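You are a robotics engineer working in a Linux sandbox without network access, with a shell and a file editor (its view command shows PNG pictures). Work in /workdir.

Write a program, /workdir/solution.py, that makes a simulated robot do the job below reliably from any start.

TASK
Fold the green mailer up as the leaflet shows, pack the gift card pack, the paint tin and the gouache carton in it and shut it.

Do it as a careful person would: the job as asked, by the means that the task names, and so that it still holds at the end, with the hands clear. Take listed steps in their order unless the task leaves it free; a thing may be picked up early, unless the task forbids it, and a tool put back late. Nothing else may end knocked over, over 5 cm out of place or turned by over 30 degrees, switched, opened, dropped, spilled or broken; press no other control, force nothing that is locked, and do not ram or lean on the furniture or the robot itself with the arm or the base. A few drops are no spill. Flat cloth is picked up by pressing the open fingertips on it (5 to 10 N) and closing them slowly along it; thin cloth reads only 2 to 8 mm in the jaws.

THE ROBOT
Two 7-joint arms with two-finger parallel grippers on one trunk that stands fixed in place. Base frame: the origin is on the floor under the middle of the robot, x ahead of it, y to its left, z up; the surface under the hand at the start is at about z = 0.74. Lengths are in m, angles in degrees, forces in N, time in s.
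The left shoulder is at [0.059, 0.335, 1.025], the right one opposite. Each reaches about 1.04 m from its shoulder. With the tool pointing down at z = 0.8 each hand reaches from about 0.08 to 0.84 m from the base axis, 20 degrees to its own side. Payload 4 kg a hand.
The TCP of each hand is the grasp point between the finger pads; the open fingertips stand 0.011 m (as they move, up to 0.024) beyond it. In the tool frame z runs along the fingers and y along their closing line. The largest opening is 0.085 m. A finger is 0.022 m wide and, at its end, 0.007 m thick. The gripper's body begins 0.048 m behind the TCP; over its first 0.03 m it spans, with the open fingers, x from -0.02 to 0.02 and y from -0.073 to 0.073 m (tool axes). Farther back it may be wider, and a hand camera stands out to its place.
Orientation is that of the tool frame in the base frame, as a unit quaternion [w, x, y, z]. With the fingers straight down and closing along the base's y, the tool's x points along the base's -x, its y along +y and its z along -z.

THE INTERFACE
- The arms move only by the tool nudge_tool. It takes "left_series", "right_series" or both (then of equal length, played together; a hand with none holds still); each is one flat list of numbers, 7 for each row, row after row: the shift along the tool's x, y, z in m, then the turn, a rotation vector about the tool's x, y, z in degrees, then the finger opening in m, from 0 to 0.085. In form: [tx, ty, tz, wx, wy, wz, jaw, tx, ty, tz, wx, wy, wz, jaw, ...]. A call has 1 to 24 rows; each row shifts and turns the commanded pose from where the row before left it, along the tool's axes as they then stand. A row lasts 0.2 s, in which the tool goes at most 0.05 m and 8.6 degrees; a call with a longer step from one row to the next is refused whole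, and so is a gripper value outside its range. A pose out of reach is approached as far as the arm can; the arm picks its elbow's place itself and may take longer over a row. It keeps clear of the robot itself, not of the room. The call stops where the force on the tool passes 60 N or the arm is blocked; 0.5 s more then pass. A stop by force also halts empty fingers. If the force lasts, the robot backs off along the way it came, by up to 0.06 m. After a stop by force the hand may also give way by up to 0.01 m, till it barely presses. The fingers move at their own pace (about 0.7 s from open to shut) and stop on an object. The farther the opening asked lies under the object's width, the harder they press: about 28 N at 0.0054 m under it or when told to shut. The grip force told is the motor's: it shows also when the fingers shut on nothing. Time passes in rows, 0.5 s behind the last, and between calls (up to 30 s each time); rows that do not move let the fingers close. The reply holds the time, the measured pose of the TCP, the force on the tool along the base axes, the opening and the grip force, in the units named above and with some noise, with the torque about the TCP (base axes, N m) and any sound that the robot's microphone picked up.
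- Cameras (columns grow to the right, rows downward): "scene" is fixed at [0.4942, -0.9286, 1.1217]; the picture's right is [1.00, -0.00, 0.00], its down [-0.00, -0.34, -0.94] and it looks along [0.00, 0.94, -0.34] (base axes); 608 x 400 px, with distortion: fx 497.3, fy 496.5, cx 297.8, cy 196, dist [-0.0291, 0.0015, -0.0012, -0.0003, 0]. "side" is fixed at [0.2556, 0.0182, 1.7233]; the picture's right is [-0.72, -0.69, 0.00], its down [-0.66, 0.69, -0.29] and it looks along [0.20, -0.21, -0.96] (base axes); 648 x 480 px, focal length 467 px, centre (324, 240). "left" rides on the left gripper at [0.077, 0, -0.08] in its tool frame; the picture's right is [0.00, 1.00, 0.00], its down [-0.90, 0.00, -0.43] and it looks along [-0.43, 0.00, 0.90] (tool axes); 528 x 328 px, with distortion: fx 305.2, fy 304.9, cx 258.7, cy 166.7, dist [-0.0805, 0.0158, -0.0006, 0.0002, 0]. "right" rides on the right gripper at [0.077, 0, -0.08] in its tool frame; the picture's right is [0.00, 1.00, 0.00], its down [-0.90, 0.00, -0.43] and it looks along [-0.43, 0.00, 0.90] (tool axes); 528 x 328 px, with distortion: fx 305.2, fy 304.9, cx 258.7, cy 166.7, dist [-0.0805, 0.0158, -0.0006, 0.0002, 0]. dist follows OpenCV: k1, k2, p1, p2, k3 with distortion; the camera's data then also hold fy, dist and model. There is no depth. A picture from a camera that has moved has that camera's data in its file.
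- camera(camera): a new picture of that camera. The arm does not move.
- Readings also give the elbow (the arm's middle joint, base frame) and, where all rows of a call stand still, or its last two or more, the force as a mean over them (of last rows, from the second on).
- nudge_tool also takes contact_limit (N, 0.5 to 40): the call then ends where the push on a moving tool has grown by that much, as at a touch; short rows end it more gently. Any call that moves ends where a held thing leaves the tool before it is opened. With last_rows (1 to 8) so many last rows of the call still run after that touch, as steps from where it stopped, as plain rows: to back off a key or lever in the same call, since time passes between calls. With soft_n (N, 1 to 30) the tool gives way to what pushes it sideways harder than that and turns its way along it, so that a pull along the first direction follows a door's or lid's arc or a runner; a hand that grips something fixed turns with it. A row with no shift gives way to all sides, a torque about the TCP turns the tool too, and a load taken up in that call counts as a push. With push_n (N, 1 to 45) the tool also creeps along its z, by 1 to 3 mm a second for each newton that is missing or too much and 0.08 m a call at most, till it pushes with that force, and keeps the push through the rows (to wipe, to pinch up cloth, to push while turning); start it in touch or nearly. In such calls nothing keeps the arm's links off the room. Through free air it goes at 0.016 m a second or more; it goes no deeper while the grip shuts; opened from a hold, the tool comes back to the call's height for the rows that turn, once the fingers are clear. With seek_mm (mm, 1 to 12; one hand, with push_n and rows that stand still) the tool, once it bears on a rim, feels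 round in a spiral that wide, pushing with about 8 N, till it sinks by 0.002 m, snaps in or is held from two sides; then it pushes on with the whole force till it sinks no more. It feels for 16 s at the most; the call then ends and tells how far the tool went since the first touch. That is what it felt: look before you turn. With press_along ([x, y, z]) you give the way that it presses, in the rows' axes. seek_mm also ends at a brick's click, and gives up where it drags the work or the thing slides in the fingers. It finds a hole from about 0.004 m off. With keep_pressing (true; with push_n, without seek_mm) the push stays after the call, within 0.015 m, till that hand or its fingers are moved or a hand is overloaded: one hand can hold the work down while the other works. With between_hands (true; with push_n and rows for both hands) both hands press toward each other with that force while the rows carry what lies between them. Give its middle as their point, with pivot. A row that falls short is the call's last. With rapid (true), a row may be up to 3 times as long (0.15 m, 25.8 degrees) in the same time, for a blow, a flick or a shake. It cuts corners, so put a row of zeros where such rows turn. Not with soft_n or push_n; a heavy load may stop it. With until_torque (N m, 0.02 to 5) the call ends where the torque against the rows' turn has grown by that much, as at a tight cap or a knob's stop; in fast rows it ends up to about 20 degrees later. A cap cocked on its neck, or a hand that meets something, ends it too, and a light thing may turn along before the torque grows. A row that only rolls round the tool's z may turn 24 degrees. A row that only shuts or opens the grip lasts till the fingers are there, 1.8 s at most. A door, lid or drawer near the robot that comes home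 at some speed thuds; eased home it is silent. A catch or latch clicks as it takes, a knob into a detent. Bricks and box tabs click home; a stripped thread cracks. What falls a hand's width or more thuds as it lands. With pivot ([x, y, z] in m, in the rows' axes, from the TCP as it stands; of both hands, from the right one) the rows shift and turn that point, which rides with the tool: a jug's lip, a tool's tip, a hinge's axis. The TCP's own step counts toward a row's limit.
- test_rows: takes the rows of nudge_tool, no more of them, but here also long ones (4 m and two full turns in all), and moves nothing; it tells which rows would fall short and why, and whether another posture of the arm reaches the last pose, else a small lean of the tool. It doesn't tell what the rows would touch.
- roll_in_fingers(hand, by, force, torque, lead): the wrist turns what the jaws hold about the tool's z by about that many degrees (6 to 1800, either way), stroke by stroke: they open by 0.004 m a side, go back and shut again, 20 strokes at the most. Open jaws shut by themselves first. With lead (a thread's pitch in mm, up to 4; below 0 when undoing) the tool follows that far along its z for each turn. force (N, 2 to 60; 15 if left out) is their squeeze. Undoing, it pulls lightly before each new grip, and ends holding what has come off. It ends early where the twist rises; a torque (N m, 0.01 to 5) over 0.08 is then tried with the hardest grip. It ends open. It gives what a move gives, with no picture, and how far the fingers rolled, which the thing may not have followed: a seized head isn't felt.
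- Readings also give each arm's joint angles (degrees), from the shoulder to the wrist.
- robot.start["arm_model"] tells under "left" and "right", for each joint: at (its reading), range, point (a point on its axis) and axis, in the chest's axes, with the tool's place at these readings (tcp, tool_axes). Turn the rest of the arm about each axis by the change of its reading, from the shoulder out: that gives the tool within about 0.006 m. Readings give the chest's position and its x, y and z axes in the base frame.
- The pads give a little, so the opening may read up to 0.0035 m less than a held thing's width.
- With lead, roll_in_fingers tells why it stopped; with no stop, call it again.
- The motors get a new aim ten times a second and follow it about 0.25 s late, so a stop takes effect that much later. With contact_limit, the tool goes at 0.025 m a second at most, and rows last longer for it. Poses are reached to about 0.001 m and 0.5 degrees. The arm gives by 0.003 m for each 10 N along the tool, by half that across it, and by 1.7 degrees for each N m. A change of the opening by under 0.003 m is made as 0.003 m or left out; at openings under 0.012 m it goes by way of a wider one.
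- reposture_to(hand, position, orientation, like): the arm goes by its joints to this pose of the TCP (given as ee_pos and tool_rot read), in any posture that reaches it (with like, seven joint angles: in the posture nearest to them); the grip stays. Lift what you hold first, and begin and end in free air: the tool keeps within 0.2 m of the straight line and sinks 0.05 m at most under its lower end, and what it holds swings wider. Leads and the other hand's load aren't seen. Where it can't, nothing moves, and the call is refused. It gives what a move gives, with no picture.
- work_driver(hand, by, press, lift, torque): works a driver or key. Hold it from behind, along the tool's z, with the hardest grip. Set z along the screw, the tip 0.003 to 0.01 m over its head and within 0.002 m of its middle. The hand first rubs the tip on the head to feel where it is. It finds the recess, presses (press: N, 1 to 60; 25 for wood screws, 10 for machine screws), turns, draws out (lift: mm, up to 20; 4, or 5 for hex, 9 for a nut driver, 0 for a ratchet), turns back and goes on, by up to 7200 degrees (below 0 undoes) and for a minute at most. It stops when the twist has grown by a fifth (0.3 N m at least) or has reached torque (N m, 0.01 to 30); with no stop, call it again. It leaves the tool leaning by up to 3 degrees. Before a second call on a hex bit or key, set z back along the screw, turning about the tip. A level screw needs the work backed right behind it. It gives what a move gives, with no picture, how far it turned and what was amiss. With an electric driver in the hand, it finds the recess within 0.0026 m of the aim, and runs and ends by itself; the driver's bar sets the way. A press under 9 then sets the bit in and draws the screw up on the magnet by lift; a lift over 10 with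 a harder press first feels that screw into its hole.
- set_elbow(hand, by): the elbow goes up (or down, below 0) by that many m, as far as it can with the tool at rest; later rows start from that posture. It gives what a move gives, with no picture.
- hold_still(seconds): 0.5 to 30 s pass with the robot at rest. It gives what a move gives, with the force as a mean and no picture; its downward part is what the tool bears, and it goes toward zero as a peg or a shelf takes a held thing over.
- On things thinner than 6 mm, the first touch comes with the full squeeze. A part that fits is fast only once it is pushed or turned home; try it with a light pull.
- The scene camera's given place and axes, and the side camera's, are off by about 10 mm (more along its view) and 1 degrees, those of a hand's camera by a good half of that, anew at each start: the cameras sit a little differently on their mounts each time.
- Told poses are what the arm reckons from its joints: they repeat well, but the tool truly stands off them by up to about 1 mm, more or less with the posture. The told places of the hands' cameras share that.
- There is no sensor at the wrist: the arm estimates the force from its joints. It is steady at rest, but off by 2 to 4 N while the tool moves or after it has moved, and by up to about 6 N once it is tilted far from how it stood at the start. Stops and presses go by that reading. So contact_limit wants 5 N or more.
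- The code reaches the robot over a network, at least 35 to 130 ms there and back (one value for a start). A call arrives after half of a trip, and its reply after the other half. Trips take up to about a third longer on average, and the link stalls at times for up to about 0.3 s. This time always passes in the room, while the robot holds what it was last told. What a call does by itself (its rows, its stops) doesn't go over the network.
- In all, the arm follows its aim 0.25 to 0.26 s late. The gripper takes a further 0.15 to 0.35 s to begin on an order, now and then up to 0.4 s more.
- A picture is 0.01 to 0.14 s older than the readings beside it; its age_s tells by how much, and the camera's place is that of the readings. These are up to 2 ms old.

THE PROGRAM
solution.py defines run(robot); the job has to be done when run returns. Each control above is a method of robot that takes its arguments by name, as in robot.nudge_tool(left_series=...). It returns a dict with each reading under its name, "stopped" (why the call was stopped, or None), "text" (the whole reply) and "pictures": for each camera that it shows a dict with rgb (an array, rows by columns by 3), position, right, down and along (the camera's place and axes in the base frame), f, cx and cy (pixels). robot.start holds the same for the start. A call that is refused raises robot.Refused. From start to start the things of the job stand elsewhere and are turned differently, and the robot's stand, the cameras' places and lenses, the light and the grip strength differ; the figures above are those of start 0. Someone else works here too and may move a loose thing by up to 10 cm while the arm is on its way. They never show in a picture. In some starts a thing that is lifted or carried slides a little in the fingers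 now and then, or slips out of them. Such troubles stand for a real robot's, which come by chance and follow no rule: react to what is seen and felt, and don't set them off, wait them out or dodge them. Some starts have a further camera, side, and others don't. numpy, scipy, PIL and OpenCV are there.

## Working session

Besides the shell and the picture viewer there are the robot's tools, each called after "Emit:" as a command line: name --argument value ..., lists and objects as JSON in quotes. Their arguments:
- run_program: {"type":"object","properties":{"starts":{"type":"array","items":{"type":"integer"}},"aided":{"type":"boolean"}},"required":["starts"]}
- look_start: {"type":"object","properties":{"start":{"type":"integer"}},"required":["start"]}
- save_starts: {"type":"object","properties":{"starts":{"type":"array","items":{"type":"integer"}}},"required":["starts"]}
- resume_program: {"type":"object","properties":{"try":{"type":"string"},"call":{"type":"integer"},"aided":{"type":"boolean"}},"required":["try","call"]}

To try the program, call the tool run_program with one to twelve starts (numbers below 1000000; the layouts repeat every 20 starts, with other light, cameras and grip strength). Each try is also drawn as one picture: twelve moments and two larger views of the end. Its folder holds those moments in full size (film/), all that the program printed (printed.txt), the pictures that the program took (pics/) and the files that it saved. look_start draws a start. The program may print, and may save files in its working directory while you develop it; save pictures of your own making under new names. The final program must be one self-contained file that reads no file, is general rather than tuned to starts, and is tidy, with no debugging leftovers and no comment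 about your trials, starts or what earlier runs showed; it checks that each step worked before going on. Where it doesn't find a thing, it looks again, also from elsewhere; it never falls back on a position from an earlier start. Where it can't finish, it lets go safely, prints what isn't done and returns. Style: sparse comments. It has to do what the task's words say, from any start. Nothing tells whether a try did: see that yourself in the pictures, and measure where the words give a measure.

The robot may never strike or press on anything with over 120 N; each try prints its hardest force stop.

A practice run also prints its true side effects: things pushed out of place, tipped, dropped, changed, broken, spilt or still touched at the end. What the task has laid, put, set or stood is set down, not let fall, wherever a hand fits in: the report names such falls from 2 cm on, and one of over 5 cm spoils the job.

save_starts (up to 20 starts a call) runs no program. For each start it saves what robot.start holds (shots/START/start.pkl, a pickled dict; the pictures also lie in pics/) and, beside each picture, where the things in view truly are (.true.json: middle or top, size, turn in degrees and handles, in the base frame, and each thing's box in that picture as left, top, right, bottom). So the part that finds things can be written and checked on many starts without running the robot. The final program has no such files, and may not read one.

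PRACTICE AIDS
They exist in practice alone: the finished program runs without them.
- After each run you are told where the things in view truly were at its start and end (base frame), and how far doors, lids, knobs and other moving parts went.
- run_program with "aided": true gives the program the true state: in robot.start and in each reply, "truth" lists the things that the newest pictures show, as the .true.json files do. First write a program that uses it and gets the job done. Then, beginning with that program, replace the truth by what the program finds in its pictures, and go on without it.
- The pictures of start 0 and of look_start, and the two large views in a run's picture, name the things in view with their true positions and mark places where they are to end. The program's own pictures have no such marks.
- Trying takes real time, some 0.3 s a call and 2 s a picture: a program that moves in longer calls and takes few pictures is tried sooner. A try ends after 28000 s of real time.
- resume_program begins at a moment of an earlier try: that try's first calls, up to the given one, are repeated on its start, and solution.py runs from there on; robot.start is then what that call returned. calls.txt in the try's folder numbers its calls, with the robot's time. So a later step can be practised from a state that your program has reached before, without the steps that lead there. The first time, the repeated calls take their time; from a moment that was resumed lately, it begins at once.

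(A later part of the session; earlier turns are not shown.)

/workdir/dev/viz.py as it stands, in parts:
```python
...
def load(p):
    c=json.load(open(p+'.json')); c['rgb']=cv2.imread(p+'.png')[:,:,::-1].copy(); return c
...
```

```bash
cd /workdir && cat dev/e5.py && cat dev/dry.py && cat last.sh
```

```text
HZ=1.35
def run(robot):
    g=Rig(robot); B=g.box(); EDGE=0.265; over=16
    G=Frame(EDGE+0.117-over/1000,-0.21,-90)
    L=lambda F,z:F.tool((-85,0,z),90,10,180); R=lambda F,z:F.tool((55,10,z),45,15,60)
    g.go(left=L(B,120),right=R(B,120))
    g.go(left=L(B,15),right=R(B,15))
    g.go(left=L(B,0.5),right=R(B,0.5),step=5); g.say('down',B)
    for k in range(1 if type(robot).__name__=='Fake' else 3):
        B=g.box(); way=[B.blend(G,t) for t in np.linspace(0,1,9 if k==0 else 2)]
        l,r=g.cmd['left'],g.cmd['right']
        g.go(left=[B.carry(l,F) for F in way],right=[B.carry(r,F) for F in way],step=12)
    g.go(left=moved(g.cmd['left'],(0,0,80)),right=moved(g.cmd['right'],(0,0,-4))); g.steady={'right'}; g.say('up',G)
    B=G if type(robot).__name__=='Fake' else g.box()
    def H(a,r=63,dip=11,jaw=70,lean=15,gap=0):
        return B.tool((-45,-54-r*cosd(a)-gap,HZ+r*sind(a)),0,lean,-90,jaw,(0,jaw/2,-dip))
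    g.go(left=drawn(H(0,gap=3),80)); g.joints(); g.go(left=drawn(H(0,gap=3),20)); g.go(left=H(0,gap=3),step=6)
    g.go(left=H(0,gap=-1.5),step=2)
    for a in (8,20,35,50,75):
        g.go(left=H(a,gap=-1.5),step=4)
    P=lambda a,jaw,r=36:B.turn(B.tool((-45,-54,HZ+r),0,0,0,jaw),(0,-54,HZ),X,90-a)
    g.go(left=[H(75,gap=-1.5,dip=25),H(75,gap=-1.5,dip=25,jaw=40),H(75,gap=-1.5,dip=25,jaw=14)],step=4)
    g.go(left=[P(75,0)]); g.say('pinch',B)
    g.steady={'left'}
    g.go(right=moved(g.cmd['right'],(0,-60,150)))
    g.go(left=[P(a,0) for a in (82,90,97)]); g.say('97',B)
    B1=Frame(0.43,-0.17,-180); l=g.cmd['left']
    g.go(left=[moved(B.carry(l,B.blend(B1,t)),(0,0,0.5)) for t in np.linspace(0,1,12)]); g.say('carried',B1); g.joints()
    l=g.cmd['left']; B=B1
    A=lambda a:B.turn(l,(0,-54,HZ),X,97-a)
    RO=lambda a:B.turn(l,(131,0,0),Y,a)
    K=lambda r,a,lean=50,u=-35:B.tool((u,54+r*cosd(a),HZ+r*sind(a)),180,lean,90,0)
    g.go(right=B.tool((-35,310,120),180,50,90)); g.joints()
    g.go(left=[RO(a) for a in (4,8,12)]); g.say('rolled',B)
    g.go(right=[B.tool((-35,300,13),180,50,90),K(216,3)],step=15); g.say('under',B); g.shot('scene')
    g.go(right=[K(212,8),K(210,14)],step=8); g.say('14',B,('right',))
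    g.go(left=[RO(a) for a in (8,4,0)],right=[K(208,18),K(206,22),K(204,26)]); g.say('26',B)
    for r,a in ((195,40),(185,50),(150,58),(110,62),(75,68),(52,72)):
        g.go(right=K(r,a,u=-35 if r>140 else -20),step=12); g.say((r,a),B,())
    g.shot('scene')
    for a,lean,fa in ((85,45,97),(100,40,97),(115,35,88),(130,30,75),(140,30,72),(150,30,72),(157,30,72)):
        g.go(right=K(50,a,lean,0),left=A(fa),step=6,turn=4); g.say(a,B,('right',))
    g.wait(6); g.shot('scene'); g.say('dwelt',B)
    g.go(right=[K(52,a,lean,0) for a,lean in ((140,30),(120,35),(100,40),(80,45),(60,55))],step=10); g.say('rest',B); g.shot('scene'); g.dump()
"""dry run: python3 dev/dry.py [state.json]; checks reach / wrist / clearance of every row of solution.py"""
import sys,json,pickle,re,numpy as np,inspect
from scipy.spatial.transform import Rotation as Rot
S={'left':np.array([0.06,0.335,1.025]),'right':np.array([0.06,-0.335,1.025])}
def ext(w): return -0.033+np.sqrt(0.0575**2-(w/2-0.0057)**2)
def arm(h,p,R):
    w=p-R[:,2]*0.31; d=w-S[h]; L=np.linalg.norm(d); e=d/L
    a,b=0.4208,0.3143; Lc=min(L,a+b-1e-4); t=(a*a-b*b+Lc*Lc)/(2*Lc)
    up=np.array([0,0,1.])-e*e[2]; up/=np.linalg.norm(up)
    el=S[h]+e*t+up*np.sqrt(max(a*a-t*t,0)); f=(w-el)/np.linalg.norm(w-el)
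    q6=np.degrees(np.arccos(f@R[:,2])); n=np.cross(f,R[:,2]); n/=np.linalg.norm(n)
    q7=np.degrees(np.arctan2(n@R[:,0],-n@R[:,1]))
    return L,q6,(-q7 if h=='left' else q7),el,w
def balls(h,p,R,j):
    t=p+R[:,2]*ext(j); w=j*500; o=[]
    for s in (1,-1):
        o+=[(0,s*(w+4),8,8),(0,s*(w+5),25,10),(0,s*(w*0.9+16),48,13),(0,s*(w*0.55+32),70,15),(0,s*(w*0.3+44),88,17)]
    o+=[(0,0,85,22),(0,0,125,38),(0,0,165,42),(0,0,210,45),(0,0,270,46),(0,0,330,50),(78,0,118,24),(-38,0,122,18),(60,25,183,22),(60,-25,183,22)]
    o=np.array(o)/1000; c=t+o[:,:1]*R[:,0]+o[:,1:2]*R[:,1]-o[:,2:3]*R[:,2]; r=o[:,3]
    _,_,_,el,wr=arm(h,p,R)
    c=np.vstack([c]+[wr+(el-wr)*k for k in (.2,.4,.6,.8,1)]); r=np.r_[r,[.045]*5]
    return c,r
class Refused(Exception): pass
class Fake:
    Refused=Refused
    def __init__(s,start):
        s.start=start; s.r=dict(start); s.P={}; s.n=0; s.q7={}
        for h in S:
            q=start[h+'_tool_rot']; s.P[h]=[np.array(start[h+'_ee_pos'],float),Rot.from_quat([*q[1:],q[0]]).as_matrix(),start[h+'_grip_width']]
            s.q7[h]=start[h+'_joint angles'][6]
    def out(s):
        r=dict(s.r); r['text']='time: 0'; r['stopped']=None
        for h,(p,R,j) in s.P.items():
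            q=Rot.from_matrix(R).as_quat(); r[h+'_ee_pos']=p.copy(); r[h+'_tool_rot']=[q[3],*q[:3]]; r[h+'_grip_width']=j
            r[h+'_joint angles']=[0]*6+[s.q7[h]]
        return r
    def nudge_tool(s,left_series=None,right_series=None,**kw):
        s.n+=1; rows={h:np.reshape(x,(-1,7)) for h,x in (('left',left_series),('right',right_series)) if x is not None}
        bad={}
        def flag(k,v,low=False): bad[k]=round(float((min if low else max)(bad.get(k,v),v)),3)
        for i in range(len(next(iter(rows.values())))):
            s.r['time']+=0.2
            for h,x in rows.items():
                p,R,j=s.P[h]; x=x[i]
                assert np.linalg.norm(x[:3])<=0.05 and (np.linalg.norm(x[3:6])<=8.6 or (np.linalg.norm(x[3:5])<1e-6 and abs(x[5])<=24)) and 0<=x[6]<=0.085,x
                s.P[h]=[p+R@x[:3],R@Rot.from_rotvec(np.radians(x[3:6])).as_matrix(),x[6]]
                L,q6,q7,el,w=arm(h,*s.P[h][:2])
                s.q7[h]+=(q7-s.q7[h]+180)%360-180
                if L>0.712: flag(h+' far',L)
                if L<0.26: flag(h+' near',L,True)
                if q6>108: flag(h+' q6',q6)
                if q6<12: flag(h+' q6 low',q6,True)
                if abs(s.q7[h])>165: flag(h+' q7',abs(s.q7[h]))
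                if np.hypot(el[0]+.06,el[1])<0.13 or np.hypot(w[0]+.06,w[1])<0.14: flag(h+' pole',np.hypot(el[0]+.06,el[1]),True)
                c,r=balls(h,*s.P[h]); z=(c[:,2]-r)[[2,3,4]+list(range(7,len(r)))].min()
                if z<0.745: flag(h+' low',z-0.74,True)
                if (c[:,0]+r-0.35*np.clip(c[:,2]-0.76,0,1)).max()>0.66: flag(h+' leaflet',(c[:,0]+r-0.35*np.clip(c[:,2]-0.76,0,1)).max())
            (a,ra),(b,rb)=[balls(h,*s.P[h]) for h in S]
            D=np.linalg.norm(a[:,None]-b[None],axis=2)-ra[:,None]-rb[None]
            if D.min()<0.012: flag('hands %d-%d'%np.unravel_index(D.argmin(),D.shape),D.min(),True)
        s.r['time']+=0.5
        if bad:
            fr=[f for f in inspect.stack() if f.filename=='<string>' and f.function not in('go','wait','hold')]
            print('DRY',s.n,fr[0].function,fr[0].lineno,SRC[fr[0].lineno-1].strip()[:60],bad,file=sys.stderr)
        return s.out()
    def camera(s,camera):
        r=s.out(); r['pictures']={camera:s.start['pictures'].get(camera)}; return r
    def hold_still(s,seconds): return s.out()
if __name__=='__main__':
    src=open('solution.py').read(); SRC=src.split('\n'); ns={}; exec(src,ns)
    st=pickle.load(open(sys.argv[1],'rb'))
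    if 'truth' not in st:
        t=json.load(open(sys.argv[1].replace('start.pkl','pics/000_side.true.json'))); st['truth']=t if isinstance(t,list) else t['things']
    f=Fake(st)
    import io,contextlib
    with contextlib.redirect_stdout(io.StringIO()): ns['run'](f)
    print('dry ok',f.n,'calls',round(f.r['time']-st['time']),'s')
#!/bin/bash
d=$(ls -d /workdir/runs/* | tail -1); echo $d; cat $d/printed.txt
```

View /workdir/runs/021_start4/film.png

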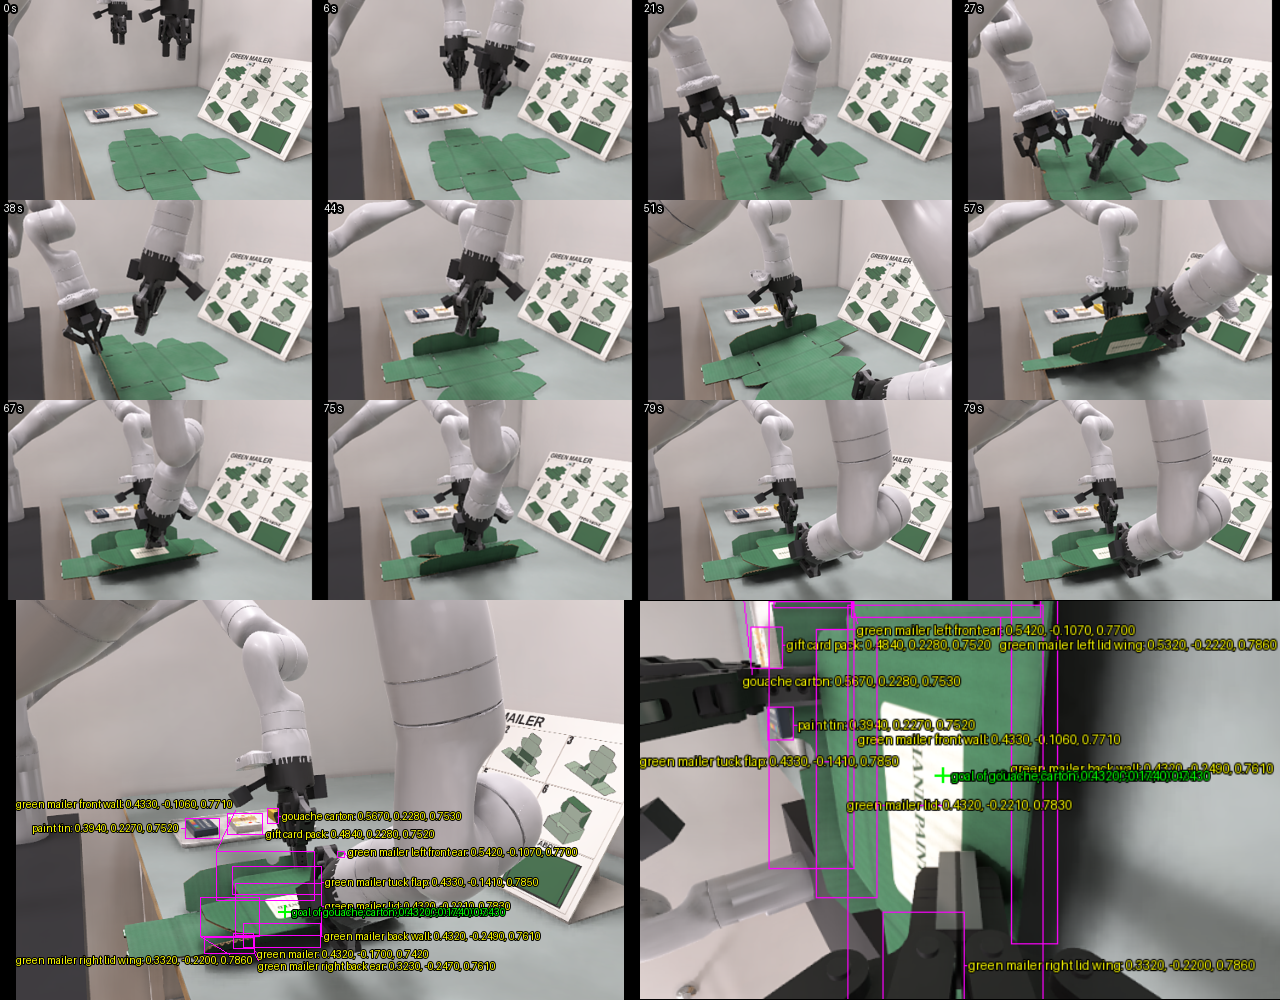

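```bash
cd /workdir && cat runs/021_start4/printed.txt; ls runs/021_start4/pics runs/021_start4/film; ls v | head -50; cat dev/viz.py
```

```text
[4] t=10 down | l [-85 -1 2] e=[-0.2 -0.7 2. ] F=[0 1 4] w=0.0 | r [55 10 5] e=[0.2 -0.1 4.6] F=[1 -1 11] w=0.0 [0.453, -0.18, 0.741] -98 0 
[8] t=17 up | l [-85 -20 81] e=[-1.3 -1.5 0.3] F=[0 0 0] w=0.0 | r [57 -2 5] e=[0.7 3.6 8.2] F=[2 4 19] w=0.0 [0.366, -0.21, 0.741] -90 0 
   q [71.1, 41.5, -9.0, 91.0, 28.1, 48.3, -6.3] [10.8, 37.7, 10.5, 120.2, -23.1, 37.5, -25.9]
[19] t=36 pinch | l [-45 -62 37] e=[-0.1 1.3 0.9] F=[2 2 1] w=3.2 | r [56 -2 5] e=[-0.1 3.8 8.1] F=[0 4 19] w=0.0 [0.368, -0.209, 0.741] -92 0 fw=73
[21] t=39 97 | l [-46 -50 38] e=[-0.6 -0.8 1.5] F=[0 0 5] w=2.8 | r [116 -7 147] e=[0.1 -0.8 0.2] F=[0 2 0] w=0.0 [0.366, -0.207, 0.742] -90 0 fw=96
[22] t=44 carried | l [-45 -51 38] e=[0.4 -0.9 0.6] F=[1 0 3] w=2.8 | r [71 156 147] e=[0.9 0.1 0.2] F=[-1 0 1] w=0.0 [0.432, -0.169, 0.742] -180 0 fw=97
   q [35.6, 63.7, -37.7, 56.4, 38.7, 76.2, 110.8] [7.5, 20.3, 17.4, 112.6, -12.1, 63.1, -27.8]
   q [35.6, 63.7, -37.6, 56.5, 38.7, 76.2, 110.7] [-45.3, 52.7, 0.2, 78.3, -32.8, 89.4, 57.8]
[24] t=48 rolled | l [-33 -50 73] e=[0.5 -0.4 -0.3] F=[0 0 0] w=2.8 | r [-33 310 119] e=[1.5 0.4 -0.7] F=[1 -1 -2] w=0.0 [0.428, -0.17, 0.769] -180 11 fw=96 row=3
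[25] t=51 under | l [-32 -50 73] e=[0.7 -0.2 -0.6] F=[0 0 0] w=2.8 | r [-33 270 12] e=[1.7 -0.1 -0.4] F=[-1 0 -1] w=0.0 [0.428, -0.17, 0.769] -180 11 fw=96
[27] t=53 14 | r [-34 258 52] e=[1.2 -0.1 0.1] F=[2 1 -2] w=0.0 [0.429, -0.17, 0.769] -180 11 bw=7 fw=97 l=6 tf=2
[28] t=54 26 | l [-45 -50 38] e=[-0.2 -0.2 0.9] F=[-1 1 2] w=2.8 | r [-34 237 91] e=[1.1 -0. 0.7] F=[0 -1 -1] w=0.0 [0.433, -0.168, 0.753] 180 12 bw=8 fw=109 low=1 l=7 tf=2
[29] t=56 (195, 40) [0.433, -0.166, 0.755] 180 15 bw=13 fw=112 low=2 l=13 tf=4
[30] t=57 (185, 50) [0.433, -0.166, 0.754] 180 13 bw=15 fw=111 low=2 l=28 rlw=1 tf=5
[31] t=58 (150, 58) [0.432, -0.167, 0.748] 180 7 bw=14 fw=105 low=2 l=57 rlw=1 tf=1
[32] t=59 (110, 62) [0.431, -0.168, 0.742] 179 0 bw=10 fw=98 low=1 l=88 rlw=1 tf=1
[33] t=61 (75, 68) [0.432, -0.169, 0.742] 180 0 bw=5 fw=97 low=1 l=114 rbe=1 rlw=1 tf=1
[34] t=62 (52, 72) [0.432, -0.168, 0.742] 180 0 fw=97 l=131 rbe=1 rlw=1 tf=-10
[36] t=63 85 | r [-4 64 53] e=[-3.2 5.2 1.6] F=[-5 8 6] w=0.0 [0.429, -0.164, 0.741] 178 0 fw=98 l=134 rbe=1 rlw=1 tf=-20
[37] t=64 100 | r [-3 53 53] e=[-2.8 7.3 2.1] F=[-2 11 6] w=0.0 [0.43, -0.162, 0.741] 178 0 bw=5 fw=99 l=137 rbe=1 tf=-42
[38] t=66 115 | r [-3 39 50] e=[-2.9 6.2 3.9] F=[-3 10 8] w=0.0 [0.43, -0.162, 0.741] 178 0 bw=16 fw=90 llw=-3 l=140 rbe=1 rlw=-3 tf=-46
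[39] t=67 130 | r [-3 23 44] e=[-2.8 0.9 4.4] F=[-3 4 10] w=0.0 [0.43, -0.164, 0.741] 178 0 bw=38 fw=76 llw=-7 l=141 rbe=1 rlw=-7 tf=-23
[40] t=68 140 | r [-3 17 40] e=[-2.9 1.6 6.7] F=[-4 4 16] w=0.0 [0.43, -0.164, 0.741] 178 0 bw=47 fw=73 llw=-9 l=142 rbe=1 rlw=-9 tf=-38
[41] t=69 150 | r [-3 10 35] e=[-3.1 -0.4 8.9] F=[-3 2 20] w=0.0 [0.43, -0.164, 0.741] 178 0 bw=58 fw=73 llw=-11 l=142 rbe=1 rlw=-11 tf=-61
[42] t=70 157 | r [-2 7 29] e=[-2.3 -0.8 7.9] F=[-4 -3 18] w=0.0 [0.429, -0.168, 0.741] 179 0 bw=68 fw=72 llw=-13 l=143 rbe=1 rlw=-13 tf=-60
[45] t=76 dwelt | l [-43 -66 36] e=[2.4 -0.5 0.4] F=[1 -2 2] w=3.2 | r [-2 7 29] e=[-2.2 -0.8 7.8] F=[-4 -3 18] w=0.0 [0.429, -0.168, 0.741] 179 0 bw=68 fw=72 llw=-13 l=143 rbe=1 rlw=-13 tf=-61
[46] t=79 rest | l [-45 -65 36] e=[-0.1 -0.1 0.2] F=[0 1 2] w=2.8 | r [1 80 48] e=[1.2 0.1 1.6] F=[-1 0 1] w=0.0 [0.432, -0.17, 0.742] 180 0 bw=38 fw=72 llw=-7 l=139 rbe=1 rlw=-7 tf=4
runs/021_start4/film:
00_0s.png
01_6s.png
02_21s.png
03_27s.png
04_38s.png
05_44s.png
06_51s.png
07_57s.png
08_67s.png
09_75s.png
10_79s.png
11_79s.png

runs/021_start4/pics:
000_left.json
000_left.png
000_right.json
000_right.png
000_scene.json
000_scene.png
000_side.json
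000_side.png
034_scene.json
034_scene.png
044_scene.json
044_scene.png
056_scene.json
056_scene.png
058_scene.json
058_scene.png
a.png
b.png
m_scene.png
m_side.png
import cv2,json,numpy as np
def load(p):
    c=json.load(open(p+'.json')); c['rgb']=cv2.imread(p+'.png')[:,:,::-1].copy(); return c
def project(c,P):
    P=np.asarray(P,float); d=P-np.array(c['position'])
    z=d@np.array(c['along']); x=d@np.array(c['right'])/z; y=d@np.array(c['down'])/z
    k1,k2,p1,p2,k3=c.get('dist',[0]*5); r2=x*x+y*y; k=1+k1*r2+k2*r2**2+k3*r2**3
    xd=x*k+2*p1*x*y+p2*(r2+2*x*x); yd=y*k+p1*(r2+2*y*y)+2*p2*x*y
    return np.stack([c['f']*xd+c['cx'],c.get('fy',c['f'])*yd+c['cy']],-1)
def rect(c,o,yaw,z,ur=(-.24,.24),vr=(-.14,.30),res=0.0004):
    u,v=np.meshgrid(np.arange(ur[0],ur[1],res),np.arange(vr[1],vr[0],-res))
    a=np.radians(yaw); P=np.stack([o[0]+u*np.cos(a)-v*np.sin(a),o[1]+u*np.sin(a)+v*np.cos(a),u*0+z],-1)
    q=project(c,P).astype(np.float32)
    return cv2.remap(c['rgb'],q[...,0],q[...,1],cv2.INTER_CUBIC)
```

```bash
cd /workdir && python3 -c "
import json
t=json.load(open('shots/4/pics/000_side.true.json'))
t=t if isinstance(t,list) else t['things']
for x in t: print(x)
"
```

```text
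{'name': 'green mailer', 'centre': [0.453, -0.18, 0.741], 'size': [0.176, 0.108, 0.003], 'yaw': -98.0, 'tilt': 0, 'foot_top_z': [0.74, 0.743], 'box': [335, 198, 431, 272]}
{'name': 'gift card pack', 'centre': [0.484, 0.228, 0.752], 'size': [0.085, 0.054, 0.016], 'yaw': -92.0, 'tilt': 0, 'foot_top_z': [0.744, 0.76], 'box': [180, 299, 232, 345]}
{'name': 'green mailer inside', 'top': [0.457, -0.181, 0.743], 'size': [0.132, 0.081], 'yaw': -98.0}
{'name': 'paint tin', 'centre': [0.394, 0.227, 0.752], 'size': [0.072, 0.05, 0.017], 'yaw': -87.0, 'tilt': 0, 'foot_top_z': [0.744, 0.761], 'box': [205, 339, 251, 382]}
{'name': 'gouache carton', 'centre': [0.567, 0.228, 0.753], 'size': [0.092, 0.026, 0.019], 'yaw': -88.0, 'tilt': 0, 'foot_top_z': [0.744, 0.763], 'box': [163, 269, 211, 306]}
{'name': 'green mailer back wall', 'centre': [0.538, -0.192, 0.741], 'moves': 'turns', 'axis': [-0.14, -0.99, 0.0], 'pivot': [0.507, -0.188, 0.741], 'now': -0.0, 'shut_open': [90.0, 0.0], 'box': [324, 176, 405, 228]}
{'name': 'green mailer left back ear', 'centre': [0.551, -0.084, 0.741], 'handles': [[0.55, -0.065, 0.741]], 'moves': 'turns', 'axis': [0.99, -0.14, 0.0], 'pivot': [0.55, -0.108, 0.741], 'now': 0.0, 'shut_open': [90.0, 0.0], 'box': [307, 205, 336, 235]}
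{'name': 'goods tray', 'centre': [0.479, 0.228, 0.745], 'size': [0.16, 0.28, 0.011], 'yaw': -90.0, 'tilt': 0, 'foot_top_z': [0.74, 0.751], 'box': [145, 250, 276, 407]}
{'name': 'green mailer left outer wall', 'centre': [0.469, -0.061, 0.741], 'moves': 'turns', 'axis': [0.99, -0.14, 0.0], 'pivot': [0.465, -0.093, 0.741], 'now': -0.0, 'shut_open': [90.0, 0.0], 'box': [308, 229, 357, 285]}
{'name': 'green mailer lid', 'centre': [0.621, -0.203, 0.741], 'moves': 'turns', 'axis': [-0.14, -0.99, 0.0], 'pivot': [0.569, -0.196, 0.741], 'now': -0.0, 'shut_open': [90.0, 0.0], 'box': [308, 142, 389, 203]}
{'name': 'green mailer left lid wing', 'centre': [0.635, -0.104, 0.741], 'handles': [[0.648, -0.083, 0.741]], 'moves': 'turns', 'axis': [0.99, -0.14, 0.0], 'pivot': [0.63, -0.127, 0.741], 'now': 0.0, 'shut_open': [90.0, 0.0], 'box': [291, 168, 327, 204]}
{'name': 'green mailer left wall top', 'centre': [0.474, -0.027, 0.741], 'moves': 'turns', 'axis': [0.99, -0.14, 0.0], 'pivot': [0.474, -0.03, 0.741], 'now': 0.0, 'shut_open': [90.0, 0.0], 'box': [306, 241, 329, 284]}
{'name': 'green mailer right back ear', 'centre': [0.522, -0.299, 0.741], 'handles': [[0.515, -0.317, 0.741]], 'moves': 'turns', 'axis': [-0.99, 0.14, 0.0], 'pivot': [0.527, -0.276, 0.741], 'now': 0.0, 'shut_open': [90.0, 0.0], 'box': [393, 173, 423, 198]}
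{'name': 'green mailer front wall', 'centre': [0.369, -0.169, 0.741], 'moves': 'turns', 'axis': [0.14, 0.99, 0.0], 'pivot': [0.4, -0.173, 0.741], 'now': 0.0, 'shut_open': [90.0, 0.0], 'box': [358, 240, 444, 298]}
{'name': 'green mailer left inner wall', 'centre': [0.479, 0.007, 0.741], 'handles': [[0.482, 0.03, 0.741]], 'moves': 'turns', 'axis': [0.99, -0.14, 0.0], 'pivot': [0.475, -0.024, 0.741], 'now': 0.0, 'shut_open': [90.0, 0.0], 'box': [280, 242, 326, 295]}
{'name': 'green mailer left front ear', 'centre': [0.385, -0.061, 0.741], 'handles': [[0.391, -0.044, 0.741]], 'moves': 'turns', 'axis': [0.99, -0.14, 0.0], 'pivot': [0.379, -0.084, 0.741], 'now': -0.0, 'shut_open': [90.0, 0.0], 'box': [338, 273, 372, 301]}
```

```bash
cd /workdir && ls v pics; python3 -c "
import cv2
im=cv2.imread('runs/021_start4/pics/000_scene.png'); print(im.shape)
c=im[90:330,380:608]
cv2.imwrite('v/leaf_a.png',cv2.resize(c,None,fx=4,fy=4,interpolation=cv2.INTER_CUBIC))
"
```

```text
pics:

v:
a.png
b.png
m_scene.png
m_side.png
(400, 608, 3)
```

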